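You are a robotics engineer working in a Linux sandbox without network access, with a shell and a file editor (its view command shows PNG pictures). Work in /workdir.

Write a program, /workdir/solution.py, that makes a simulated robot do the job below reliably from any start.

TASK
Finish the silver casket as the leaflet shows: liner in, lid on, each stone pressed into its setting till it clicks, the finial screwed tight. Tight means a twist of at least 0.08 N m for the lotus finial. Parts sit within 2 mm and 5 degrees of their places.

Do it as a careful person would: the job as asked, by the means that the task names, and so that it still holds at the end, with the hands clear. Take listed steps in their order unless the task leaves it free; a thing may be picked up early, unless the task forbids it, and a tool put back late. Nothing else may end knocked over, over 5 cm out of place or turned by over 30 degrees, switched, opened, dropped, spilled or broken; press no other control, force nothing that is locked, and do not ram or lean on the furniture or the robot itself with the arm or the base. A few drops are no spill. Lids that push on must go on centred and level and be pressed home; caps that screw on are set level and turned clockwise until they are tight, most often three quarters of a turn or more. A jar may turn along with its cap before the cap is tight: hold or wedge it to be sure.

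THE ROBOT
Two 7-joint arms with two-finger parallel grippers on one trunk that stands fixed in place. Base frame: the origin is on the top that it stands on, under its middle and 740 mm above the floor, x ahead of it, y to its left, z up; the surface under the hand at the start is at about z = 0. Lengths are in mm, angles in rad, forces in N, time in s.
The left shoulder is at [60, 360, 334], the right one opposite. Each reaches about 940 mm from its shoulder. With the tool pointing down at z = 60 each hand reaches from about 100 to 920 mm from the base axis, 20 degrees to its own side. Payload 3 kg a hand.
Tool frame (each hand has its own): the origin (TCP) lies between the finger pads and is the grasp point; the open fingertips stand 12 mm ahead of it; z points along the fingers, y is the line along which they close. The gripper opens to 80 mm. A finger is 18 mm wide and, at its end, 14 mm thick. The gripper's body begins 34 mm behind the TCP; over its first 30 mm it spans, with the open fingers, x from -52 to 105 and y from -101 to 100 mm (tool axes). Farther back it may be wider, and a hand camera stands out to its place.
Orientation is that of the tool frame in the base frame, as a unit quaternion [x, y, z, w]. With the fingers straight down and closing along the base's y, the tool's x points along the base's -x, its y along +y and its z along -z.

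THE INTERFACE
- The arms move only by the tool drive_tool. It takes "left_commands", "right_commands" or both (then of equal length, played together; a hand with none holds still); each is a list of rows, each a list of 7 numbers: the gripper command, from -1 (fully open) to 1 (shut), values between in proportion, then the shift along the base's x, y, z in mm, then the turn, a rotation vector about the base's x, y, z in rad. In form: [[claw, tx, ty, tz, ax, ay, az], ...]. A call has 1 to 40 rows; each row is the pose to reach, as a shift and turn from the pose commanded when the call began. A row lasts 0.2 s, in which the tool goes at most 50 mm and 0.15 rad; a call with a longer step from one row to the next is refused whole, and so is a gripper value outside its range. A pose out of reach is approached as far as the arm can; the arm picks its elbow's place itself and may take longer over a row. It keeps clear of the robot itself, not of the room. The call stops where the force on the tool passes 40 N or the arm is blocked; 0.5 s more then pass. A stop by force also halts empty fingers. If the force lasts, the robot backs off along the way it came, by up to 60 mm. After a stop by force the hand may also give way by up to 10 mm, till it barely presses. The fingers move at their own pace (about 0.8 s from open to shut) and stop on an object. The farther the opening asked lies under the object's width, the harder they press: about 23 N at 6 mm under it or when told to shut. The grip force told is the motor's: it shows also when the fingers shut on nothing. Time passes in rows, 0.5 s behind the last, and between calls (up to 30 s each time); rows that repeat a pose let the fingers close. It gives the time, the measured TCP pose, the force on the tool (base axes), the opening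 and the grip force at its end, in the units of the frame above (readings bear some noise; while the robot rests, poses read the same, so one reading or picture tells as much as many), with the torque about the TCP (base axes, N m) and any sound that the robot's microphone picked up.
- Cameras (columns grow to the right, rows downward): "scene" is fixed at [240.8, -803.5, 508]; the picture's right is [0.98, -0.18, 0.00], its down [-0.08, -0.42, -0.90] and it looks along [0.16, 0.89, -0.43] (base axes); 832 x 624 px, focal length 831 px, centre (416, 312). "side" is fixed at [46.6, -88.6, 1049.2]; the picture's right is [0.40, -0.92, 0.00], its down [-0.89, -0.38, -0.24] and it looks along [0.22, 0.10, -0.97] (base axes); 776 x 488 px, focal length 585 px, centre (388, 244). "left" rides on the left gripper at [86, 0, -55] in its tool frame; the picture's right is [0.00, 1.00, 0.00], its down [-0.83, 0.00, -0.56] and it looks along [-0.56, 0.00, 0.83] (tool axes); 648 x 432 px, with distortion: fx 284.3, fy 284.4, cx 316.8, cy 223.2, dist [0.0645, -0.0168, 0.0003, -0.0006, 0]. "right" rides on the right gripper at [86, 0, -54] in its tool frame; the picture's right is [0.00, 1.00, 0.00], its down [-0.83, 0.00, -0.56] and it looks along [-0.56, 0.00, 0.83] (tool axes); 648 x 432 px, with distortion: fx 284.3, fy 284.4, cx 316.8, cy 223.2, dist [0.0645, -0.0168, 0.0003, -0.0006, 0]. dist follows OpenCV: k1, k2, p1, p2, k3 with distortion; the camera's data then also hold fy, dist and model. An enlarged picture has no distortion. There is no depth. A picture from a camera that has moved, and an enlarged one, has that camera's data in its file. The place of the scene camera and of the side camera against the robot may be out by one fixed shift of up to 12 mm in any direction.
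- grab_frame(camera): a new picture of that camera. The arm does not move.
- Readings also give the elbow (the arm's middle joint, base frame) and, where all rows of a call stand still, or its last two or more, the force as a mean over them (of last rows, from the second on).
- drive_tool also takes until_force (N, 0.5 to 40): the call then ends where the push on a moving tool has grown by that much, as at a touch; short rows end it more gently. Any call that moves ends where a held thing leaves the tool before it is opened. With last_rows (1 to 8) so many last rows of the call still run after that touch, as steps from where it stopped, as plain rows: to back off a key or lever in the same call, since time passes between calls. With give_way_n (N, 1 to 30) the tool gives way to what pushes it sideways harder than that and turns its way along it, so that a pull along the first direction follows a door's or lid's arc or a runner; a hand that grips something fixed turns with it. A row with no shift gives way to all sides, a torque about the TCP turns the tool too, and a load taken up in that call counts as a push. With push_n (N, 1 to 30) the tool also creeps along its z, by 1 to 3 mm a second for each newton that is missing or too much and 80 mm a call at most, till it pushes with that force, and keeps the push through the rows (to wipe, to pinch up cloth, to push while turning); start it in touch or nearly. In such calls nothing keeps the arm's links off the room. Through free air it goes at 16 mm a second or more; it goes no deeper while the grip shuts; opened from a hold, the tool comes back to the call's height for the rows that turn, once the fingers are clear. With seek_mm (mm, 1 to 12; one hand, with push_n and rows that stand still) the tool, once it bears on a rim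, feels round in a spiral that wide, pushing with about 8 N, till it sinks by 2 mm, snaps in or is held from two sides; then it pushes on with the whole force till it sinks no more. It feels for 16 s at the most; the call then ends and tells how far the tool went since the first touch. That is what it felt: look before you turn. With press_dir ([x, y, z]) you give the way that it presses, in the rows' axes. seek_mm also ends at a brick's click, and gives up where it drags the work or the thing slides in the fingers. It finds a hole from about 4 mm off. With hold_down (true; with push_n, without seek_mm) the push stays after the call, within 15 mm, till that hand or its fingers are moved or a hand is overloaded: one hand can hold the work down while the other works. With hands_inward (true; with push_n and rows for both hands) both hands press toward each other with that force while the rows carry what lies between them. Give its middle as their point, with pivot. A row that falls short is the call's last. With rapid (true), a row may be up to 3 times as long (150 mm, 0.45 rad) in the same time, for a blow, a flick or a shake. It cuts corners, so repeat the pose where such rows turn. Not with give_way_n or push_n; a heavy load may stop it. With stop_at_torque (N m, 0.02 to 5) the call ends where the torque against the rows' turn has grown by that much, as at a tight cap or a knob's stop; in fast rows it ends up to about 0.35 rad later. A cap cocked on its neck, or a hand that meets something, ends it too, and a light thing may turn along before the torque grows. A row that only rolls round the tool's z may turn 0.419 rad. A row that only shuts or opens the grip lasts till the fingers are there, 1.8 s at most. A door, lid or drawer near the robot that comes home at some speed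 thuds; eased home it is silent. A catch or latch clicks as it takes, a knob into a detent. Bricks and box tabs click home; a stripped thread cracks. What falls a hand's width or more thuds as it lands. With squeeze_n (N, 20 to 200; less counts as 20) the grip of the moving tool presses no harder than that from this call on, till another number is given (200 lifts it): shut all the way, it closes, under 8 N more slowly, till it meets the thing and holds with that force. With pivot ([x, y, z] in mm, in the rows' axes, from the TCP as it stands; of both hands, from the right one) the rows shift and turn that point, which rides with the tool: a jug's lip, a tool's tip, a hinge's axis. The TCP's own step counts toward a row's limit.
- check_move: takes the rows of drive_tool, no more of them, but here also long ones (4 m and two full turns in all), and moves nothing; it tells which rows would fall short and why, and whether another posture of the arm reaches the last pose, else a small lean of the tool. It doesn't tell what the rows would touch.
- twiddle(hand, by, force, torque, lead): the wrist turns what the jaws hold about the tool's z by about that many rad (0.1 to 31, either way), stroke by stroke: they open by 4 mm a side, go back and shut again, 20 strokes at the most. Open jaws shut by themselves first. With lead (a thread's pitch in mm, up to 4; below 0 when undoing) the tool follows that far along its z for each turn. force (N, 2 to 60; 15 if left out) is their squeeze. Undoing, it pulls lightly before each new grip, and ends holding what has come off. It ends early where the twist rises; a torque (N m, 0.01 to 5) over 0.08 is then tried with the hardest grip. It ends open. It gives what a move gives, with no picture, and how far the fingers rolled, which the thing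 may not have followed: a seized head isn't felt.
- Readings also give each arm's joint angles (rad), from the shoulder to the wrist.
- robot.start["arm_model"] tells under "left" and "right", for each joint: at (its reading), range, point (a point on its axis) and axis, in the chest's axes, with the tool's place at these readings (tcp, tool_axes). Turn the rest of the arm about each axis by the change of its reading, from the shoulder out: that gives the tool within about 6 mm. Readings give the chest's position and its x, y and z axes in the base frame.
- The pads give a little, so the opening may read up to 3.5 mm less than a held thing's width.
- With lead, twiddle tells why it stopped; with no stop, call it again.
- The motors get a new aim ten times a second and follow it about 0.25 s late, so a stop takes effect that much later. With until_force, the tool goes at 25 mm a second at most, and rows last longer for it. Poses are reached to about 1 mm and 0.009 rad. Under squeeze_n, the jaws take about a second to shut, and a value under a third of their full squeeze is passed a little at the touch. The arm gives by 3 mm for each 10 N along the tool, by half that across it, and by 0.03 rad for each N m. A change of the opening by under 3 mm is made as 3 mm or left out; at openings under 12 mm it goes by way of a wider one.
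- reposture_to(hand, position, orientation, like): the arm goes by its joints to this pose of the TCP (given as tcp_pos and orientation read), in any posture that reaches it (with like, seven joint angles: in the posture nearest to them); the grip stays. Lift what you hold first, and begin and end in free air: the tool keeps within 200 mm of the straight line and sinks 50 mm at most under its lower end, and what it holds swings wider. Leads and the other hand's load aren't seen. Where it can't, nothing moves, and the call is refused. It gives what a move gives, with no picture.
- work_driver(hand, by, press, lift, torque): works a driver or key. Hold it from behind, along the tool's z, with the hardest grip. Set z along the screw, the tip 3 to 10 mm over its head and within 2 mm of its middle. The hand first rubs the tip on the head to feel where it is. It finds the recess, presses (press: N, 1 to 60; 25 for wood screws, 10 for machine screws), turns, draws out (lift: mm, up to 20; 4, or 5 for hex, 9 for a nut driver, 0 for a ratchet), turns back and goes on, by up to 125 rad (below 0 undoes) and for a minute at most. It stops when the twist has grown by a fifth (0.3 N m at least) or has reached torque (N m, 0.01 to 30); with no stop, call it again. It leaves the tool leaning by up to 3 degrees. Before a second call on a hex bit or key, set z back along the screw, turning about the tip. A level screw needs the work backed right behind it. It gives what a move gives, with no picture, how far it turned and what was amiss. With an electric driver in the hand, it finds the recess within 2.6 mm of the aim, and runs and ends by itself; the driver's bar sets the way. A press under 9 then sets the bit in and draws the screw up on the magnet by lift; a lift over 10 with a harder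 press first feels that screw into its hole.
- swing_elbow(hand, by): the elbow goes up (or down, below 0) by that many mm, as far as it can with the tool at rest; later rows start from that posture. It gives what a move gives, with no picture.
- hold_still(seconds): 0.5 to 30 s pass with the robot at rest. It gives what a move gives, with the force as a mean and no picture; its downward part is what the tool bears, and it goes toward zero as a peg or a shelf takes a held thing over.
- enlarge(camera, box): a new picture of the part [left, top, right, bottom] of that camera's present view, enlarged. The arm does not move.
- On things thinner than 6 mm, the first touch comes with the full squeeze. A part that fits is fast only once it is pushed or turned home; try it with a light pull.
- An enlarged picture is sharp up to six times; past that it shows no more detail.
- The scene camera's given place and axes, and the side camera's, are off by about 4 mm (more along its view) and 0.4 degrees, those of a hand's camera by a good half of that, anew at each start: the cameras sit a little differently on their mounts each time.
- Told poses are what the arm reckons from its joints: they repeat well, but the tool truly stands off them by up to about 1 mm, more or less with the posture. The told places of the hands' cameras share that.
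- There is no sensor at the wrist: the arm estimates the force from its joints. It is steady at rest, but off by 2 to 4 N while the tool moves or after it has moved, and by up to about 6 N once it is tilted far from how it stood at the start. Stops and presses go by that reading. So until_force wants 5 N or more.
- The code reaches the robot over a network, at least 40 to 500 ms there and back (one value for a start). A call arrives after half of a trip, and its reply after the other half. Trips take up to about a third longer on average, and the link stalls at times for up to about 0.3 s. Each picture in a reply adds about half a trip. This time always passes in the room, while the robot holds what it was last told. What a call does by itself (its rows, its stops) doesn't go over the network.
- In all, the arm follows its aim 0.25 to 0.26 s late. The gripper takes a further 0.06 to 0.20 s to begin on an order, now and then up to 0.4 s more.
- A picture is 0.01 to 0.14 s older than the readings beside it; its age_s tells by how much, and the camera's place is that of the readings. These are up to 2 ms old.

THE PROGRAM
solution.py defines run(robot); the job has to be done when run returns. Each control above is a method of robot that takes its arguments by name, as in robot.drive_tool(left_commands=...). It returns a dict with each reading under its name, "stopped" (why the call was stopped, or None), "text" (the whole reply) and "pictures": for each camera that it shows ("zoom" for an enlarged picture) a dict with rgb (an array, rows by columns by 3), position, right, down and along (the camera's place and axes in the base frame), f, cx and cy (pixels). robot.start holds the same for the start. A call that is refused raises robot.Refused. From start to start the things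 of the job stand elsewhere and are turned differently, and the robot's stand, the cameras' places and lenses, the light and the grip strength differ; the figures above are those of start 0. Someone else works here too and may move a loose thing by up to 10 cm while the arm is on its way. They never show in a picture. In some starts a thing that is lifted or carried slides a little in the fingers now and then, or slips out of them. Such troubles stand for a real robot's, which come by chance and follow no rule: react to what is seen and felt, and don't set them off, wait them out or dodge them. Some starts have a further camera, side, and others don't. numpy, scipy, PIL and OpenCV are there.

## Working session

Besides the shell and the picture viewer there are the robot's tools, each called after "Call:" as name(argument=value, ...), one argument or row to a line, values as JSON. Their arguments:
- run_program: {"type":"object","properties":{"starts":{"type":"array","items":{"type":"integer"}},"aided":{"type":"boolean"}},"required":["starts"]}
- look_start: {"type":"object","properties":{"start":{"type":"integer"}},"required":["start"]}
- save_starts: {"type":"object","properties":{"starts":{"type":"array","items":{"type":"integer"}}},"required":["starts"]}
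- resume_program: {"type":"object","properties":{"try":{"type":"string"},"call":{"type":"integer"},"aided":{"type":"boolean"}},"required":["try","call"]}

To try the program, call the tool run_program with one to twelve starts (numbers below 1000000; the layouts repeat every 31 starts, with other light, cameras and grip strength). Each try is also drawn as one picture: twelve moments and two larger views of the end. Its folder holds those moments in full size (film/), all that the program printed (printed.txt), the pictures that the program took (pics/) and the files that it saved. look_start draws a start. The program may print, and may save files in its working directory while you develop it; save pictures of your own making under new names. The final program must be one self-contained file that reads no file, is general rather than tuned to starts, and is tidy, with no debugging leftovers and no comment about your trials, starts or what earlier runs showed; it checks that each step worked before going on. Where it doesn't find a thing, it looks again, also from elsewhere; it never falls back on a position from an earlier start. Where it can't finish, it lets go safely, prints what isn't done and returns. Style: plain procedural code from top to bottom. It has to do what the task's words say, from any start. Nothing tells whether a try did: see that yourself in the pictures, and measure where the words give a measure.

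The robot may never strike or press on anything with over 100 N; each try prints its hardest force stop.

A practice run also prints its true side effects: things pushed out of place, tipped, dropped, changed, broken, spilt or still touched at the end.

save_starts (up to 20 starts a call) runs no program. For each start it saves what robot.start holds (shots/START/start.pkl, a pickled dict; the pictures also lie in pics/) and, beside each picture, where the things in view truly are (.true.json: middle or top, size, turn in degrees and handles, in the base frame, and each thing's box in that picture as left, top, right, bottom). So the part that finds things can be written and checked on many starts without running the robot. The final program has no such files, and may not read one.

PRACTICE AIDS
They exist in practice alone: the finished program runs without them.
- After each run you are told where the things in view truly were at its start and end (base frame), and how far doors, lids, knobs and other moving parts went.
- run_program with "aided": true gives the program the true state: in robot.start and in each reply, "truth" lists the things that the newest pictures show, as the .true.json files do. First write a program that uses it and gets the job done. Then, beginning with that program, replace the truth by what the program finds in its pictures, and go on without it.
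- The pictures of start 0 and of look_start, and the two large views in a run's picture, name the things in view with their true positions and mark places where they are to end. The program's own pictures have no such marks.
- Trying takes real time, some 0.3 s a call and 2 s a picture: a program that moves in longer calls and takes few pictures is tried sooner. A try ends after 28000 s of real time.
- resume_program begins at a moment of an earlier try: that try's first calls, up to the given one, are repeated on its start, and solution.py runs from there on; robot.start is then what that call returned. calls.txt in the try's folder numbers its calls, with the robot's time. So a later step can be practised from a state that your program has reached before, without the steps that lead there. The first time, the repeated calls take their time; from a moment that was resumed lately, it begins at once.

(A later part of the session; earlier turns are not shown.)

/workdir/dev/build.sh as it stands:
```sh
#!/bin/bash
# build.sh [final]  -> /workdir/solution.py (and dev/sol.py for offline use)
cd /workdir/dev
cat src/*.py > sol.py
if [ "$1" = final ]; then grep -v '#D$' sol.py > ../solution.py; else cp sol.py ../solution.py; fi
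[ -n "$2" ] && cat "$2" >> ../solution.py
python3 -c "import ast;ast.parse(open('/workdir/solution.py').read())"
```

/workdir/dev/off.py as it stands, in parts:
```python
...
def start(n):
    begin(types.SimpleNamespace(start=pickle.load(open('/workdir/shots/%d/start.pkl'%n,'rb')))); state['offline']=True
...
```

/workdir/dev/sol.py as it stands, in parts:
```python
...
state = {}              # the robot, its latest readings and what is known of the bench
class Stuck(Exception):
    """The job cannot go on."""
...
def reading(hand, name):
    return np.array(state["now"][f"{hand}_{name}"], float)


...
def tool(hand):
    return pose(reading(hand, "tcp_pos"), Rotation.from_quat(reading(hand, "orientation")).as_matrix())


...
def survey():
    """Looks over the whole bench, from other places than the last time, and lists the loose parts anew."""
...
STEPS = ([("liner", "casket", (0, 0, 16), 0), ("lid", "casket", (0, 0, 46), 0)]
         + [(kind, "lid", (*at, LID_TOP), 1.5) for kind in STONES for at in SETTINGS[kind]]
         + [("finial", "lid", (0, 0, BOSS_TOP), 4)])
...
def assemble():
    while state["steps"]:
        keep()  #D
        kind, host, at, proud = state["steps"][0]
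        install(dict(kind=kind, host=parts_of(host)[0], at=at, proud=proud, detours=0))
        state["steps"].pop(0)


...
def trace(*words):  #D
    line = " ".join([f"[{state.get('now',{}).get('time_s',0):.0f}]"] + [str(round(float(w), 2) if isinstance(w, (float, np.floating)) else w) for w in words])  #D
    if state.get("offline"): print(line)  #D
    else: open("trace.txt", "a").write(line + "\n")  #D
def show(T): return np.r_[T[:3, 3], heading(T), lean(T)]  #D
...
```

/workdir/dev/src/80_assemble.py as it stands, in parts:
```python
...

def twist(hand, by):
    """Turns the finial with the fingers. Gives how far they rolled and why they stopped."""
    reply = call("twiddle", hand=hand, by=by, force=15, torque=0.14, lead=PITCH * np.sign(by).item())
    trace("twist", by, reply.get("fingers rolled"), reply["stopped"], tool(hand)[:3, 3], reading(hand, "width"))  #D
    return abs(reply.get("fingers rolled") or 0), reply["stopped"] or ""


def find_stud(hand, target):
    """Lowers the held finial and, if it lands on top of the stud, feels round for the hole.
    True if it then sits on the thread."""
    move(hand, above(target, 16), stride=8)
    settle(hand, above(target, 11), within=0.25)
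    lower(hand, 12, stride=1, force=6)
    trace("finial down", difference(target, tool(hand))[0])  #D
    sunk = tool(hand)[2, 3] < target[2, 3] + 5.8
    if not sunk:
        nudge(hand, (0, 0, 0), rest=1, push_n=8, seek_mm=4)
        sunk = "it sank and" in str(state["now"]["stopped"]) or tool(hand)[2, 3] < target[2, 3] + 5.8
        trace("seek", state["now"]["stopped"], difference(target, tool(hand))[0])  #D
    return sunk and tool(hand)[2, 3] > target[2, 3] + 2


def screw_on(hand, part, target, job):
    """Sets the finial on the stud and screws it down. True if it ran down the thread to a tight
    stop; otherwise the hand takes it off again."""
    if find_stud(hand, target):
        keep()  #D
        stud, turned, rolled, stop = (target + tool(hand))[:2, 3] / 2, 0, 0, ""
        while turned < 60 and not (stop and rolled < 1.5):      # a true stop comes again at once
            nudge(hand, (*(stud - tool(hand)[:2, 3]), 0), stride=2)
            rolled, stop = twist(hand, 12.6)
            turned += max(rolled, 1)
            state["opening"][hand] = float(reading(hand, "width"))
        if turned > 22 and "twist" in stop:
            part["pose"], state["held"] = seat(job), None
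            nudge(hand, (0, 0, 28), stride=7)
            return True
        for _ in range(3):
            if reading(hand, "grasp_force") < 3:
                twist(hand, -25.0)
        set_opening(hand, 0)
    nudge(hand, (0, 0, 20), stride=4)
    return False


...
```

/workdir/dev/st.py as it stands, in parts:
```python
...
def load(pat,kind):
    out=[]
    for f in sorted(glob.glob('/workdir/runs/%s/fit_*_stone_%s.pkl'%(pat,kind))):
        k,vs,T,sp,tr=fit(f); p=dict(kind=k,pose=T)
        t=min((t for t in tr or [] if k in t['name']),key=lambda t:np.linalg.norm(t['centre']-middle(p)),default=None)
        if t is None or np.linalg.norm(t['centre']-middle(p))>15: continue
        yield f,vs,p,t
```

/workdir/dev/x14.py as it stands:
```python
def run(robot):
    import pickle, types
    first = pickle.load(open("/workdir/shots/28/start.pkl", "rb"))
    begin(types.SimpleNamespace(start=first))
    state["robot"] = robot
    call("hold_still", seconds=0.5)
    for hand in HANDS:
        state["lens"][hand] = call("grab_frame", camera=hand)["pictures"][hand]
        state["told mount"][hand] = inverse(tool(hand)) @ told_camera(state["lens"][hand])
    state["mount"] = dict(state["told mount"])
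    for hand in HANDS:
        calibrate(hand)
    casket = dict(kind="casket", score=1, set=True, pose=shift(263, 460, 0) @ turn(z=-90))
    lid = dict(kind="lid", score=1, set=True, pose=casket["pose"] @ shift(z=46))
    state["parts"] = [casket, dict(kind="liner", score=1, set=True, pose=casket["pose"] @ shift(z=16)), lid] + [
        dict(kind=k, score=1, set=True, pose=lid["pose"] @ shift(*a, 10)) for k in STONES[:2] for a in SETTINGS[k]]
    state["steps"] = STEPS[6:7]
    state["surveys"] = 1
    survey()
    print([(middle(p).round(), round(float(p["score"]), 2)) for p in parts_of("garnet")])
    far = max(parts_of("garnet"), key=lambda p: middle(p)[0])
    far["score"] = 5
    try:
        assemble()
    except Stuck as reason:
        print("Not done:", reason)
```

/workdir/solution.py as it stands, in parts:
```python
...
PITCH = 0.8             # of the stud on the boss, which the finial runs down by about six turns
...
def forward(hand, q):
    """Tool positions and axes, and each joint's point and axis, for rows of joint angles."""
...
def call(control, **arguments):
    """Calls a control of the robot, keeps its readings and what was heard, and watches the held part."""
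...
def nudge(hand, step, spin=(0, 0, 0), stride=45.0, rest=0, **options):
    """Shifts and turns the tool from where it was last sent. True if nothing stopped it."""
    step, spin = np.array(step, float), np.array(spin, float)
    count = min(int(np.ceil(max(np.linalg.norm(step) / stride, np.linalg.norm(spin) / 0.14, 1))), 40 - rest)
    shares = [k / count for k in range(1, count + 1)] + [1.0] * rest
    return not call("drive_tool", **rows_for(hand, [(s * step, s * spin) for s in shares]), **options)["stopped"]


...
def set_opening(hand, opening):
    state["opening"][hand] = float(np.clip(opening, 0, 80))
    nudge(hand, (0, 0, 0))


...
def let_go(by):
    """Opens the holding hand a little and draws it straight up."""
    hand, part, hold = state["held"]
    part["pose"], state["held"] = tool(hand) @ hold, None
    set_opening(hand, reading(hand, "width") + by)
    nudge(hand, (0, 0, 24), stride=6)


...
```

View /workdir/runs/069_start245/film/08_1811s.png

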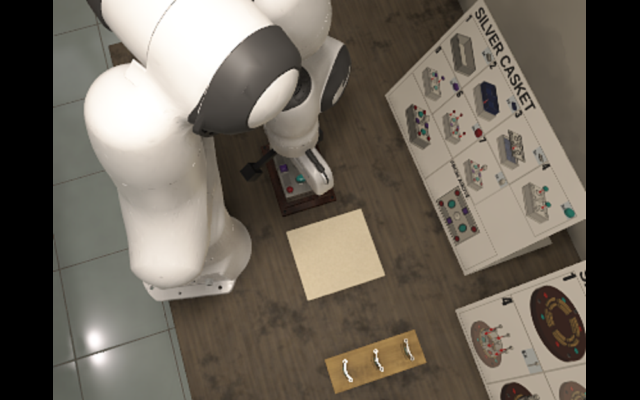

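```bash
cd /workdir; for d in runs/*_start28 runs/*_start59 runs/*_start90 runs/*_start121; do if [ -f $d/trace.txt ] && grep -q twist $d/trace.txt; then echo $d; grep -h "twist\|finial down\|seek" $d/trace.txt | cut -c1-200;  grep -h swivel $d/trace.txt | tail -3; fi; done; 
python3 - <<'EOF'
import json,glob
for n in range(31):
    for f in glob.glob('/workdir/shots/%d/pics/*.true.json'%n):
        c=[t['centre'] for t in json.load(open(f))['things'] if t['name']=='silver casket']
        if c: print(n,c[0],end='; '); break
EOF
python3 - <<'EOF'
s=open('/workdir/dev/x14.py').read()
a=s.index('    state["steps"] = STEPS[6:7]')
s=s[:a]+'''    state["steps"] = STEPS[-1:]
    state["surveys"] = 1
    survey()
    plain = twist
    def loud(hand, by):
        print("before", show(tool(hand)), reading(hand, "joint angles"))
        out = plain(hand, by)
        print(state["now"]["time_s"], out, show(tool(hand)), reading(hand, "joint angles"), reading(hand, "width"), reading(hand, "grasp_force"))
        print("   ", state["now"]["text"][:500].replace("\\n", " | "))
        return out
    def never(job, tilt):
        raise Stuck("put down")
    globals()["twist"] = loud
    first_put = put_down
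    def put(job, tilt):
        if "twiddle" in state.get("seen", ""): raise Stuck("put down")
        first_put(job, tilt)
    plain_screw = screw_on
    def screw(*a):
        state["seen"] = "twiddle"
        return plain_screw(*a)
    globals()["screw_on"] = screw
    globals()["put_down"] = put
    try:
        assemble()
    except Stuck as reason:
        print("Not done:", reason)
'''
open('/workdir/dev/x16.py','w').write(s)
EOF
dev/build.sh dev x16.py
```

```text
runs/039_start90
[1505] finial down [0.7  1.1  4.95]
[1546] twist 12.6 12.6 None [262.6 458.7  96.5] 32.0
[1596] twist 12.6 12.6 None [262.4 459.5  95. ] 32.0
[1652] twist 12.6 11.83 the twist at the wrist rose to the torque asked for [262.9 459.4  95.3] 32.4
[1665] twist 12.6 0.04 the twist at the wrist rose to the torque asked for [261.1 458.8  94.9] 32.0
[1488]   swivel left reposture_to [380.7 457.5 175.2] [-2.24  0.42  2.18  2.8   2.   -0.35  0.66]
[1490]   swivel left drive_tool [260.7 457.3 112.4] [-1.83  0.33  1.64  2.83  2.32 -0.48  0.29]
[1670]   swivel left drive_tool [380.2 457.5 175.4] [-2.38  0.33  2.26  2.74  2.29 -0.27 -1.84]
1 [263.0, 60.0, 32.0]; 2 [263.0, 60.0, 32.0]; 6 [263.0, 110.0, 32.0]; 7 [263.0, 110.0, 32.0]; 10 [213.0, 60.0, 32.0]; 22 [263.0, 160.0, 32.0]; 23 [263.0, 60.0, 32.0]; 24 [263.0, 60.0, 32.0]; 27 [263.0, 60.0, 32.0]; 28 [263.0, 460.0, 32.0]; 29 [263.0, 60.0, 32.0]; 
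```

Call:
resume_program(
  try="065_start214",
  call=842,
  aided=true,
)

```text
start 214: the program ran to its end; ended at 1691 s after 201 calls; force stops 0; side effects: casket finial is still touched; picture: runs/070_start214/film.png
truly, at the start (base frame, mm): velvet liner middle [425.0, 551.0, 14.0], turned -83.0 degrees; casket lid middle [101.0, 658.0, 16.0], turned 80.0 degrees; oval turquoise middle [345.0, 195.0, 10.0], turned 154.0 degrees; oval turquoise middle [252.0, 335.0, 14.0], turned 168.0 degrees; square amethyst middle [64.0, 217.0, 5.0], turned -44.0 degrees; square amethyst middle [383.0, 427.0, 5.0], turned 18.0 degrees; round garnet middle [454.0, 464.0, 5.0], turned -174.0 degrees; round garnet middle [417.0, 454.0, 5.0], turned -27.0 degrees; round garnet middle [167.0, 518.0, 5.0], turned 29.0 degrees; round garnet middle [260.0, 136.0, 5.0], turned -163.0 degrees; lotus finial middle [392.0, 156.0, 11.0], turned 21.0 degrees; leaflet middle [564.0, -110.0, 133.0], turned -90.0 degrees; leaflet middle [600.0, 369.0, 133.0], turned -88.0 degrees; teal-stone link middle [353.0, 58.0, 25.0], turned -90.0 degrees; teal-stone link middle [293.0, 58.0, 25.0], turned -90.0 degrees; silver casket middle [263.0, 460.0, 32.0], turned -90.0 degrees
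truly, at the end (base frame, mm): velvet liner middle [262.0, 459.0, 30.0], turned 90.0 degrees; casket lid middle [263.0, 458.0, 82.0], turned -90.0 degrees; oval turquoise middle [263.0, 489.0, 82.0], turned -92.0 degrees; oval turquoise middle [263.0, 427.0, 81.0], turned 88.0 degrees; square amethyst middle [291.0, 458.0, 81.0], turned 0.0 degrees; square amethyst middle [235.0, 458.0, 81.0], turned 0.0 degrees; round garnet middle [729.0, 678.0, 5.0], turned -45.0 degrees; round garnet middle [417.0, 454.0, 5.0], turned -27.0 degrees; round garnet middle [167.0, 518.0, 5.0], turned 29.0 degrees; round garnet middle [260.0, 135.0, 5.0], turned -154.0 degrees; lotus finial middle [263.0, 458.0, 110.0], turned 83.0 degrees; silver casket middle [263.0, 459.0, 32.0], turned -90.0 degrees; sorting board middle [283.0, 275.0, 4.0], turned -90.0 degrees; leaflet middle [600.0, 369.0, 133.0], turned -88.0 degrees; teal-stone link middle [293.0, 58.0, 25.0], turned -90.0 degrees; teal-stone link middle [233.0, 58.0, 25.0], turned -90.0 degrees
before [261.8  458.1   96.9   57.74 179.84] [ 0.79  0.33 -1.49  2.83 -2.26 -0.43 -0.53]
1604.3 (7.61, 'the arm has no room for the strokes') [ 262.7   458.1    95.1  -162.39  179.74] [ 0.18  0.12 -0.73  2.73 -2.87 -0.33 -3.63] 20.4 18.4
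    time_s: 1604.3 | left_tcp_pos: [262.7, 458.1, 95.1] | left_orientation: [-0.153, 0.988, -0.001, 0.002] | left_ft_force: [-2.2, 4.3, 0.3] | left_wrist_torque: [-0.19, -0.12, -0.14] | left_width: 20.4 | left_grasp_force: 18.4 | left_joint angles: [0.185, 0.122, -0.728, 2.733, -2.873, -0.326, -3.63] | left_elbow: [168.1, 396.2, 639.9] | right_tcp_pos: [170.0, -760.1, 429.9] | right_orientation: [0.605, 0.796, 0.0, -0.002] | right_ft_force: [0.0, -0.2, 0.3] | right_wrist_torque: [-0.05, 0.07, -0.03] | right_width: 8.1 | right_
before [ 262.8   458.     95.2  -162.39  179.74] [ 0.18  0.12 -0.73  2.73 -2.88 -0.33 -3.63]
1667.5 (5.952, '') [263.5  458.6   95.8  -91.78 179.68] [ 0.28  0.14 -0.84  2.73 -2.81 -0.34 -2.47] 32.2 0.0
    time_s: 1667.5 | left_tcp_pos: [263.5, 458.6, 95.8] | left_orientation: [-0.696, 0.718, -0.002, -0.002] | left_ft_force: [0.6, 0.5, -1.6] | left_mean force: [0.64, 0.39, -1.55] | left_wrist_torque: [-0.15, 0.0, -0.06] | left_width: 32.2 | left_grasp_force: 0.0 | left_joint angles: [0.276, 0.136, -0.84, 2.731, -2.815, -0.339, -2.471] | left_elbow: [171.1, 393.1, 640.0] | right_tcp_pos: [169.9, -760.1, 429.9] | right_orientation: [0.605, 0.796, 0.0, -0.002] | right_ft_force: [0.6, 0.1, 1.8] | right_mean force: [0.6, 0.08, 
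before [262.4  458.4   95.7  -91.78 179.68] [ 0.28  0.13 -0.84  2.73 -2.82 -0.34 -2.47]
1687.5 (0.873, 'the arm has no room for the strokes') [ 263.8   458.2    95.4  -162.75  179.74] [ 0.18  0.12 -0.73  2.73 -2.86 -0.33 -3.65] 20.0 18.0
    time_s: 1687.5 | left_tcp_pos: [263.8, 458.2, 95.4] | left_orientation: [-0.15, 0.989, -0.002, 0.001] | left_ft_force: [-1.2, 0.5, -0.2] | left_wrist_torque: [0.0, -0.13, -0.11] | left_width: 20.0 | left_grasp_force: 18.0 | left_joint angles: [0.18, 0.124, -0.728, 2.73, -2.864, -0.33, -3.648] | left_elbow: [168.9, 396.0, 640.1] | right_tcp_pos: [170.0, -760.1, 429.9] | right_orientation: [0.605, 0.796, 0.0, -0.002] | right_ft_force: [1.2, 0.5, 2.2] | right_wrist_torque: [-0.17, 0.16, -0.07] | right_width: 8.1 | right_grasp
Not done: put down
```

```bash
cd /workdir; grep -h "twist -" runs/*/trace.txt | cut -c1-200 | head -20; grep -h "twist 12" runs/*/trace.txt | sed -E 's/^[^ ]+ twist [^ ]+ [^ ]+ //; s/\[.*//' | sort | uniq -c; python3 - <<'EOF'
import pickle,numpy as np
s=pickle.load(open('/workdir/shots/28/start.pkl','rb'))
for h in ('left','right'):
    m=s['arm_model'][h]; print(m['range'][6], m['axis'][6], np.round(m['tool_axes'],2).tolist())
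EOF
grep -n "finial" dev/src/05_parts.py dev/src/00_head.py dev/src/60_plan.py
```

```text
    139 None 
      2 the arm has no room for the strokes 
    101 the twist at the wrist rose to the torque asked for 
[-3.64774, 2.07694] [0.0, 0.0002, 1.0] [[-1.0, -0.0, 0.0], [-0.0, 1.0, -0.0], [0.0, -0.0, -1.0]]
[-3.64774, 2.07694] [0.0, 0.0001, -1.0] [[-1.0, 0.0, 0.0], [0.0, 1.0, 0.0], [0.0, 0.0, -1.0]]
dev/src/05_parts.py:42:PITCH = 0.8             # of the stud on the boss, which the finial runs down by about six turns
dev/src/05_parts.py:53:    "finial": layered(oval(1, 1, 0, count=24)[:, 0], FINIAL_PROFILE)}
dev/src/00_head.py:1:"""Finish the silver casket: liner in, lid on, stones pressed home, finial screwed tight.
dev/src/60_plan.py:3:ROUND = ("lid", "garnet", "finial")         # gripped on a round part, from any side
dev/src/60_plan.py:6:GRIPS = {"liner": (22, 0, 8), "lid": (19, 7, 10), "finial": (16, 6.5, 10), **dict.fromkeys(STONES, (3.15, 6, 12.2))}
dev/src/60_plan.py:47:    if kind == "finial":
dev/src/60_plan.py:128:    return range(0, 360, {"garnet": 15, "finial": 15, "amethyst": 90}.get(kind, 180))
```

```bash
cd /workdir; cp -r dev/src dev/src_bak15; python3 - <<'EOF'
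p='dev/src/80_assemble.py'
s=open(p).read()
a=s.index('def twist(hand, by):'); b=s.index('def find_stud(')
s=s[:a]+'''def twist(hand, by):
    """Turns the finial with the fingers. Gives how far they rolled and why they stopped. A wrist
    that has come to the end of its range is wound back with the fingers open."""
    reply = call("twiddle", hand=hand, by=by, force=15, torque=0.14, lead=PITCH * np.sign(by).item())
    trace("twist", by, reply.get("fingers rolled"), reply["stopped"], tool(hand)[:3, 3], reading(hand, "width"))  #D
    rolled, stop = abs(reply.get("fingers rolled") or 0), reply["stopped"] or ""
    if "no room" not in stop:
        return rolled, stop
    q = reading(hand, "joint angles")
    sense = np.sign(forward(hand, q[None])[3][0, 6, 2])
    set_opening(hand, 34)
    nudge(hand, (0, 0, 0), (0, 0, sense * (np.mean(state["arms"][hand]["range"][6]) - q[6])), rest=1)
    return rolled, ""


def unscrew(hand, turned):
    """Undoes the finial, which was turned on that far, until the hand holds it free of the thread."""
    for _ in range(16):
        turned -= twist(hand, -25.0)[0]
        if reading(hand, "grasp_force") > 3 or turned < -15:
            set_opening(hand, 0)
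            return
    let_go(by=2)
    raise Stuck("the finial neither tightens nor comes off")


'''+s[b:]
old='''        for _ in range(3):
            if reading(hand, "grasp_force") < 3:
                twist(hand, -25.0)
        set_opening(hand, 0)
'''
assert old in s
s=s.replace(old,'''        unscrew(hand, turned)
''')
open(p,'w').write(s)
s=open('dev/x16.py').read()
s=s.replace('''        print("   ", state["now"]["text"][:500].replace("\\n", " | "))\n''','')
s=s.replace('''        return plain_screw(*a)
''','''        hand, part, target, job = a
        print("stud", find_stud(hand, target))
        rolled, stop = twist(hand, 6.0)
        unscrew(hand, rolled)
        nudge(hand, (0, 0, 20), stride=4)
        call("grab_frame", camera=hand)
        print([(t["name"], t["centre"]) for t in state["truth"] if "lid" in t["name"] or "finial" in t["name"]])
        return plain_screw(*a)
''')
open('dev/x16.py','w').write(s)
EOF
dev/build.sh dev x16.py; tail -38 solution.py
```

```text
        calibrate(hand)
    casket = dict(kind="casket", score=1, set=True, pose=shift(263, 460, 0) @ turn(z=-90))
    lid = dict(kind="lid", score=1, set=True, pose=casket["pose"] @ shift(z=46))
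    state["parts"] = [casket, dict(kind="liner", score=1, set=True, pose=casket["pose"] @ shift(z=16)), lid] + [
        dict(kind=k, score=1, set=True, pose=lid["pose"] @ shift(*a, 10)) for k in STONES[:2] for a in SETTINGS[k]]
    state["steps"] = STEPS[-1:]
    state["surveys"] = 1
    survey()
    plain = twist
    def loud(hand, by):
        print("before", show(tool(hand)), reading(hand, "joint angles"))
        out = plain(hand, by)
        print(state["now"]["time_s"], out, show(tool(hand)), reading(hand, "joint angles"), reading(hand, "width"), reading(hand, "grasp_force"))
        return out
    def never(job, tilt):
        raise Stuck("put down")
    globals()["twist"] = loud
    first_put = put_down
    def put(job, tilt):
        if "twiddle" in state.get("seen", ""): raise Stuck("put down")
        first_put(job, tilt)
    plain_screw = screw_on
    def screw(*a):
        state["seen"] = "twiddle"
        hand, part, target, job = a
        print("stud", find_stud(hand, target))
        rolled, stop = twist(hand, 6.0)
        unscrew(hand, rolled)
        nudge(hand, (0, 0, 20), stride=4)
        call("grab_frame", camera=hand)
        print([(t["name"], t["centre"]) for t in state["truth"] if "lid" in t["name"] or "finial" in t["name"]])
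        return plain_screw(*a)
    globals()["screw_on"] = screw
    globals()["put_down"] = put
    try:
        assemble()
    except Stuck as reason:
        print("Not done:", reason)
```

Call:
resume_program(
  try="065_start214",
  call=842,
  aided=true,
)

```text
start 214: the program ran to its end; ended at 1690 s after 158 calls; force stops 0; side effects: none; picture: runs/071_start214/film.png
truly, at the start (base frame, mm): velvet liner middle [425.0, 551.0, 14.0], turned -83.0 degrees; casket lid middle [101.0, 658.0, 16.0], turned 80.0 degrees; oval turquoise middle [345.0, 195.0, 10.0], turned 154.0 degrees; oval turquoise middle [252.0, 335.0, 14.0], turned 168.0 degrees; square amethyst middle [64.0, 217.0, 5.0], turned -44.0 degrees; square amethyst middle [383.0, 427.0, 5.0], turned 18.0 degrees; round garnet middle [454.0, 464.0, 5.0], turned -174.0 degrees; round garnet middle [417.0, 454.0, 5.0], turned -27.0 degrees; round garnet middle [167.0, 518.0, 5.0], turned 29.0 degrees; round garnet middle [260.0, 136.0, 5.0], turned -163.0 degrees; lotus finial middle [392.0, 156.0, 11.0], turned 21.0 degrees; leaflet middle [564.0, -110.0, 133.0], turned -90.0 degrees; leaflet middle [600.0, 369.0, 133.0], turned -88.0 degrees; teal-stone link middle [353.0, 58.0, 25.0], turned -90.0 degrees; teal-stone link middle [293.0, 58.0, 25.0], turned -90.0 degrees; silver casket middle [263.0, 460.0, 32.0], turned -90.0 degrees
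truly, at the end (base frame, mm): casket lid middle [263.0, 460.0, 62.0], turned -89.0 degrees; oval turquoise middle [263.0, 491.0, 62.0], turned -91.0 degrees; oval turquoise middle [264.0, 429.0, 62.0], turned 89.0 degrees; square amethyst middle [291.0, 460.0, 61.0], turned 1.0 degrees; square amethyst middle [235.0, 459.0, 61.0], turned 1.0 degrees; round garnet middle [417.0, 454.0, 5.0], turned -27.0 degrees; round garnet middle [167.0, 518.0, 5.0], turned 29.0 degrees; round garnet middle [260.0, 135.0, 5.0], turned -154.0 degrees; lotus finial middle [263.0, 460.0, 87.0], turned -26.0 degrees; silver casket middle [263.0, 460.0, 32.0], turned -90.0 degrees; sorting board middle [283.0, 275.0, 4.0], turned -90.0 degrees; leaflet middle [600.0, 369.0, 133.0], turned -88.0 degrees; teal-stone link middle [293.0, 58.0, 25.0], turned -90.0 degrees; teal-stone link middle [233.0, 58.0, 25.0], turned -90.0 degrees; link rest middle [290.0, 58.0, 7.0], turned -90.0 degrees; teal-stone link middle [353.0, 58.0, 25.0], turned -90.0 degrees
stud True
before [263.1  458.6   98.   -18.64 179.53] [-1.7   0.31  1.5   2.83  2.27 -0.42  0.3 ]
1490.5 (6.004, '') [264.1  459.2   97.4  177.48 179.77] [-1.74  0.48  1.56  2.87  2.04 -0.55 -2.33] 32.2 0.1
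before [264.1  459.2   97.4  177.48 179.77] [-1.74  0.48  1.56  2.87  2.04 -0.55 -2.33]
1515.4 (8.029, 'it has come off its thread and is still held') [263.9  458.4  103.9   97.86 179.53] [-1.27  0.11  0.92  2.73  2.88 -0.36  1.6 ] 20.0 18.7
[('casket lid', [263.0, 459.0, 62.0]), ('lotus finial', [263.0, 459.0, 118.0])]
before [263.7  459.1   98.2  -18.89 179.89] [-1.7   0.34  1.5   2.83  2.25 -0.45  0.31]
1570.0 (12.601, '') [263.8  460.3   97.6  159.02 179.54] [-1.76  0.52  1.57  2.88  2.   -0.57 -2.63] 32.2 0.1
before [263.1  459.2   97.4  159.02 179.66] [-1.76  0.49  1.57  2.88  2.04 -0.55 -2.66]
1619.3 (12.601, '') [263.7  459.5   97.7  157.04 179.27] [-1.74  0.5   1.55  2.86  2.04 -0.57 -2.7 ] 32.2 0.0
before [262.9  458.3   98.2  157.15 179.27] [-1.74  0.48  1.55  2.86  2.06 -0.56 -2.72]
1675.5 (11.781, 'the twist at the wrist rose to the torque asked for') [ 264.4   459.4    98.1  -139.4   179.17] [-1.65  0.31  1.42  2.8   2.35 -0.43 -1.92] 31.8 0.1
before [ 263.5  459.4   98.2 -139.5  179.3] [-1.66  0.31  1.43  2.8   2.35 -0.43 -1.92]
1688.4 (0.035, 'the twist at the wrist rose to the torque asked for') [ 263.    459.4    98.1  -148.42  179.2 ] [-1.68  0.34  1.47  2.81  2.28 -0.45 -1.99] 31.4 0.1
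```

```bash
cd /workdir; python3 - <<'EOF'
p='dev/src/80_assemble.py'
s=open(p).read()
old='''        turned -= twist(hand, -25.0)[0]
        if reading(hand, "grasp_force") > 3 or turned < -15:
'''
assert old in s
s=s.replace(old,'''        rolled, stop = twist(hand, -25.0)
        turned -= rolled
        if "come off" in stop or turned < -15:
''')
open(p,'w').write(s)
s=open('dev/x16.py').read()
a=s.index('        hand, part, target, job = a'); b=s.index('        return plain_screw(*a)')
s=s[:a]+s[b:]
s=s.replace('''    plain = twist
''','''    plain_trespass = trespass
    globals()["trespass"] = lambda hand, q: plain_trespass(hand, q) + 50 * ((q[:, 2] > 0.8) & (q[:, 5] < 0))
    plain = twist
''')
open('dev/x16.py','w').write(s)
EOF
dev/build.sh dev x16.py
```

```text
(no output)
```

Call:
resume_program(
  try="065_start214",
  call=842,
  aided=true,
)

```text
start 214: the program ran to its end; ended at 1932 s after 241 calls; force stops 0; side effects: none; picture: runs/072_start214/film.png
truly, at the start (base frame, mm): velvet liner middle [425.0, 551.0, 14.0], turned -83.0 degrees; casket lid middle [101.0, 658.0, 16.0], turned 80.0 degrees; oval turquoise middle [345.0, 195.0, 10.0], turned 154.0 degrees; oval turquoise middle [252.0, 335.0, 14.0], turned 168.0 degrees; square amethyst middle [64.0, 217.0, 5.0], turned -44.0 degrees; square amethyst middle [383.0, 427.0, 5.0], turned 18.0 degrees; round garnet middle [454.0, 464.0, 5.0], turned -174.0 degrees; round garnet middle [417.0, 454.0, 5.0], turned -27.0 degrees; round garnet middle [167.0, 518.0, 5.0], turned 29.0 degrees; round garnet middle [260.0, 136.0, 5.0], turned -163.0 degrees; lotus finial middle [392.0, 156.0, 11.0], turned 21.0 degrees; leaflet middle [564.0, -110.0, 133.0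], turned -90.0 degrees; leaflet middle [600.0, 369.0, 133.0], turned -88.0 degrees; teal-stone link middle [353.0, 58.0, 25.0], turned -90.0 degrees; teal-stone link middle [293.0, 58.0, 25.0], turned -90.0 degrees; silver casket middle [263.0, 460.0, 32.0], turned -90.0 degrees
truly, at the end (base frame, mm): casket lid middle [262.0, 460.0, 62.0], turned -89.0 degrees; oval turquoise middle [262.0, 491.0, 62.0], turned -91.0 degrees; oval turquoise middle [263.0, 429.0, 62.0], turned 88.0 degrees; square amethyst middle [290.0, 460.0, 61.0], turned 1.0 degrees; square amethyst middle [234.0, 459.0, 61.0], turned 1.0 degrees; round garnet middle [729.0, 678.0, 5.0], turned -45.0 degrees; round garnet middle [417.0, 454.0, 5.0], turned -27.0 degrees; round garnet middle [167.0, 518.0, 5.0], turned 29.0 degrees; round garnet middle [260.0, 135.0, 5.0], turned -154.0 degrees; lotus finial middle [262.0, 460.0, 87.0], turned -8.0 degrees; silver casket middle [262.0, 460.0, 32.0], turned -90.0 degrees; sorting board middle [283.0, 275.0, 4.0], turned -90.0 degrees; leaflet middle [600.0, 369.0, 133.0], turned -88.0 degrees; teal-stone link middle [233.0, 58.0, 25.0], turned -90.0 degrees; teal-stone link middle [293.0, 58.0, 25.0], turned -90.0 degrees; link rest middle [290.0, 58.0, 7.0], turned -90.0 degrees
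before [261.7  458.2   97.8   63.76 179.89] [ 0.8   0.33 -1.5   2.83 -2.27 -0.43 -0.41]
1641.0 (3.508, '') [264.2  458.4   97.    -1.49 179.77] [ 0.81  0.35 -1.51  2.84 -2.21 -0.44 -1.61] 34.0 0.0
before [261.4  457.3   97.7   -1.72 179.66] [ 0.82  0.34 -1.54  2.85 -2.22 -0.44 -1.61]
1690.1 (4.59, '') [264.9  458.4   97.9   -1.84 178.91] [ 0.76  0.35 -1.46  2.82 -2.25 -0.46 -1.57] 34.0 0.0
before [262.7  457.4   97.6   -1.95 178.91] [ 0.77  0.34 -1.48  2.82 -2.26 -0.45 -1.57]
1738.4 (4.59, '') [262.8  457.3   97.1   -1.83 179.08] [ 0.82  0.32 -1.54  2.85 -2.22 -0.42 -1.62] 34.0 0.1
before [261.8  456.9   96.8   -1.95 179.08] [ 0.82  0.32 -1.54  2.85 -2.23 -0.42 -1.62]
1805.9 (12.601, '') [262.3  459.4   95.8  -65.   178.72] [ 0.36  0.13 -0.96  2.76 -2.76 -0.32 -2.09] 32.2 0.1
before [261.7  458.3   95.9  -65.1  178.72] [ 0.37  0.12 -0.96  2.76 -2.77 -0.32 -2.08]
1843.7 (1.1, '') [264.3  458.    95.3   -0.22 178.66] [ 0.8   0.38 -1.48  2.82 -2.23 -0.46 -1.54] 34.0 0.0
before [261.6  458.2   95.2   -0.34 178.72] [ 0.8   0.37 -1.49  2.83 -2.24 -0.45 -1.54]
1911.5 (11.205, 'the twist at the wrist rose to the torque asked for') [ 262.5   458.2    94.7  -106.58  178.87] [ 0.35  0.16 -0.91  2.73 -2.8  -0.35 -2.73] 32.2 0.1
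before [ 261.6   457.8    94.6  -106.58  178.87] [ 0.35  0.16 -0.91  2.73 -2.8  -0.35 -2.73]
1930.0 (0.035, 'the twist at the wrist rose to the torque asked for') [ 262.    457.5    94.3  -111.19  179.1 ] [ 0.33  0.15 -0.87  2.73 -2.82 -0.34 -2.79] 32.2 0.0
```

```bash
cd /workdir; dev/build.sh final; cp solution.py dev/final_073.py; diff dev/final_069.py solution.py; grep -n "open(\|pickle\|trace(\|truth\|#D" solution.py
```

```text
1866c1866,1867
<     """Turns the finial with the fingers. Gives how far they rolled and why they stopped."""
---
>     """Turns the finial with the fingers. Gives how far they rolled and why they stopped. A wrist
>     that has come to the end of its range is wound back with the fingers open."""
1868c1869,1888
<     return abs(reply.get("fingers rolled") or 0), reply["stopped"] or ""
---
>     rolled, stop = abs(reply.get("fingers rolled") or 0), reply["stopped"] or ""
>     if "no room" not in stop:
>         return rolled, stop
>     q = reading(hand, "joint angles")
>     sense = np.sign(forward(hand, q[None])[3][0, 6, 2])
>     set_opening(hand, 34)
>     nudge(hand, (0, 0, 0), (0, 0, sense * (np.mean(state["arms"][hand]["range"][6]) - q[6])), rest=1)
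>     return rolled, ""
> 
> 
> def unscrew(hand, turned):
>     """Undoes the finial, which was turned on that far, until the hand holds it free of the thread."""
>     for _ in range(16):
>         rolled, stop = twist(hand, -25.0)
>         turned -= rolled
>         if "come off" in stop or turned < -15:
>             set_opening(hand, 0)
>             return
>     let_go(by=2)
>     raise Stuck("the finial neither tightens nor comes off")
1898,1901c1918
<         for _ in range(3):
<             if reading(hand, "grasp_force") < 3:
<                 twist(hand, -25.0)
<         set_opening(hand, 0)
---
>         unscrew(hand, turned)
```

Call:
run_program(
  starts=[276,229,230,231,232,233,234,235],
)

```text
start 276: the simulator could not run this start; take another

start 229: the simulator could not run this start; take another

start 230: the program ran to its end; ended at 1341 s after 844 calls; force stops 0; side effects: none; picture: runs/073_start230/film.png
truly, at the start (base frame, mm): velvet liner middle [255.0, 202.0, 14.0], turned 5.0 degrees; casket lid middle [46.0, 164.0, 16.0], turned 140.0 degrees; oval turquoise middle [245.0, -315.0, 6.0], turned 152.0 degrees; oval turquoise middle [265.0, -234.0, 14.0], turned 165.0 degrees; square amethyst middle [335.0, -206.0, 5.0], turned -153.0 degrees; square amethyst middle [248.0, -168.0, 13.0], turned 125.0 degrees; round garnet middle [83.0, -126.0, 5.0], turned 81.0 degrees; round garnet middle [393.0, -208.0, 5.0], turned 65.0 degrees; round garnet middle [359.0, -225.0, 5.0], turned -83.0 degrees; round garnet middle [167.0, -154.0, 13.0], turned 124.0 degrees; lotus finial middle [376.0, -67.0, 11.0], turned -43.0 degrees; leaflet middle [557.0, 76.0, 133.0], turned -92.0 degrees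; leaflet middle [514.0, -560.0, 133.0], turned -90.0 degrees; teal-stone link middle [303.0, -392.0, 25.0], turned -90.0 degrees; teal-stone link middle [243.0, -392.0, 25.0], turned -90.0 degrees; link rest middle [240.0, -392.0, 7.0], turned -90.0 degrees
truly, at the end (base frame, mm): velvet liner middle [212.0, 11.0, 30.0], turned 90.0 degrees; casket lid middle [212.0, 11.0, 62.0], turned 91.0 degrees; oval turquoise middle [212.0, 42.0, 62.0], turned -89.0 degrees; oval turquoise middle [213.0, -20.0, 62.0], turned -89.0 degrees; square amethyst middle [184.0, 11.0, 61.0], turned 1.0 degrees; square amethyst middle [240.0, 11.0, 61.0], turned 1.0 degrees; round garnet middle [183.0, 57.0, 61.0], turned 172.0 degrees; round garnet middle [241.0, 57.0, 61.0], turned 61.0 degrees; round garnet middle [184.0, -35.0, 61.0], turned -147.0 degrees; round garnet middle [242.0, -35.0, 61.0], turned 19.0 degrees; lotus finial middle [212.0, 11.0, 87.0], turned -143.0 degrees; leaflet middle [557.0, 76.0, 133.0], turned -92.0 degrees; teal-stone link middle [303.0, -392.0, 25.0], turned -90.0 degrees; leaflet middle [514.0, -560.0, 133.0], turned -90.0 degrees

start 231: the simulator could not run this start; take another

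start 232: the simulator could not run this start; take another

start 233: the simulator could not run this start; take another

start 234: the program ran to its end; ended at 1455 s after 914 calls; force stops 0; side effects: none; picture: runs/073_start234/film.png
truly, at the start (base frame, mm): velvet liner middle [391.0, 204.0, 14.0], turned 43.0 degrees; casket lid middle [198.0, 275.0, 16.0], turned -37.0 degrees; oval turquoise middle [363.0, 37.0, 6.0], turned 179.0 degrees; oval turquoise middle [134.0, 15.0, 6.0], turned -74.0 degrees; square amethyst middle [404.0, -69.0, 5.0], turned -150.0 degrees; square amethyst middle [140.0, -78.0, 5.0], turned 59.0 degrees; round garnet middle [266.0, -141.0, 13.0], turned -104.0 degrees; round garnet middle [411.0, 21.0, 5.0], turned -168.0 degrees; round garnet middle [488.0, -138.0, 5.0], turned 85.0 degrees; round garnet middle [245.0, -245.0, 5.0], turned -147.0 degrees; lotus finial middle [387.0, -219.0, 11.0], turned 158.0 degrees; leaflet middle [607.0, 113.0, 133.0], turned -86.0 degrees; leaflet middle [564.0, -510.0, 133.0], turned -90.0 degrees; teal-stone link middle [353.0, -342.0, 25.0], turned -90.0 degrees; silver casket middle [263.0, 60.0, 32.0], turned -90.0 degrees; teal-stone link middle [293.0, -342.0, 25.0], turned -90.0 degrees
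truly, at the end (base frame, mm): velvet liner middle [264.0, 59.0, 30.0], turned 90.0 degrees; casket lid middle [263.0, 59.0, 62.0], turned -89.0 degrees; oval turquoise middle [264.0, 28.0, 62.0], turned 91.0 degrees; oval turquoise middle [263.0, 90.0, 62.0], turned -90.0 degrees; square amethyst middle [235.0, 59.0, 61.0], turned -179.0 degrees; square amethyst middle [291.0, 60.0, 61.0], turned 91.0 degrees; round garnet middle [293.0, 14.0, 61.0], turned -168.0 degrees; round garnet middle [235.0, 13.0, 61.0], turned -148.0 degrees; round garnet middle [234.0, 105.0, 61.0], turned -152.0 degrees; round garnet middle [292.0, 106.0, 61.0], turned 123.0 degrees; lotus finial middle [263.0, 59.0, 87.0], turned 108.0 degrees; teal-stone link middle [353.0, -342.0, 25.0], turned -90.0 degrees; leaflet middle [564.0, -510.0, 133.0], turned -90.0 degrees; leaflet middle [607.0, 113.0, 133.0], turned -86.0 degrees; teal-stone link middle [293.0, -342.0, 25.0], turned -90.0 degrees; link rest middle [290.0, -342.0, 7.0], turned -90.0 degrees

start 235: the simulator could not run this start; take another
```

```bash
cd /workdir; ls -d runs/073*; for d in runs/073*; do echo $d $(ls $d) $(wc -l < $d/calls.txt 2>/dev/null); cat $d/printed.txt 2>/dev/null | tail -3; done; df -h /workdir /tmp | cat; du -sh runs; free -g | head -2
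```

```text
runs/073_start229
runs/073_start230
runs/073_start231
runs/073_start232
runs/073_start233
runs/073_start234
runs/073_start235
runs/073_start276
runs/073_start229 pics printed.txt solution.py
runs/073_start230 calls.txt film film.png pics printed.txt solution.py 844
runs/073_start231 pics printed.txt solution.py
runs/073_start232 pics printed.txt solution.py
runs/073_start233 pics printed.txt solution.py
runs/073_start234 calls.txt film film.png pics printed.txt solution.py 914
runs/073_start235 pics printed.txt solution.py
runs/073_start276 pics printed.txt solution.py
Filesystem      Size  Used Avail Use% Mounted on
/dev/vda        252G   29G   53G  35% /
/dev/vda        252G   29G   53G  35% /
25G	runs
               total        used        free      shared  buff/cache   available
Mem:               3           0           3           0           0           3bash: runs/073_start229/calls.txt: No such file or directory
bash: runs/073_start231/calls.txt: No such file or directory
bash: runs/073_start232/calls.txt: No such file or directory
bash: runs/073_start233/calls.txt: No such file or directory
bash: runs/073_start235/calls.txt: No such file or directory
bash: runs/073_start276/calls.txt: No such file or directory
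```

```bash
cd /workdir; for d in runs/073*; do echo $d $(ls $d/pics | wc -l) $(ls -t $d/pics | head -1) $(stat -c %y $d/pics/$(ls -t $d/pics | head -1) | cut -c12-19); done; dmesg 2>/dev/null | tail -5; cmp solution.py dev/final_073.py && echo same
```

```text
runs/073_start229 266 000_left.json 00:00:00
runs/073_start230 208 000_left.json 00:00:00
runs/073_start231 224 000_left.json 00:00:00
runs/073_start232 296 000_left.json 00:00:00
runs/073_start233 306 000_left.json 00:00:00
runs/073_start234 236 000_left.json 00:00:00
runs/073_start235 248 000_left.json 00:00:00
runs/073_start276 246 000_left.json 00:00:00
same
```

```bash
cd /workdir; python3 - <<'EOF'
import glob,os,cv2,numpy as np
tiles=[]
for s in (229,231,232,233,235,276):
    fs=sorted(glob.glob(f'runs/073_start{s}/pics/*.png'),key=lambda f:int(os.path.basename(f).split('_')[0]))
    print(s,[os.path.basename(f) for f in fs[-2:]])
    im=cv2.resize(cv2.imread(fs[-1]),(400,300)); cv2.putText(im,str(s),(5,25),0,0.9,(0,255,0),2); tiles.append(im)
cv2.imwrite('/tmp/last.png',np.vstack([np.hstack(tiles[:3]),np.hstack(tiles[3:])]))
EOF
```

```text
229 ['1144_zoom.png', '1146_zoom.png']
231 ['992_zoom.png', '993_zoom.png']
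232 ['1139_zoom.png', '1141_zoom.png']
233 ['1089_zoom.png', '1091_zoom.png']
235 ['1174_zoom.png', '1175_zoom.png']
276 ['1189_zoom.png', '1190_zoom.png']
```

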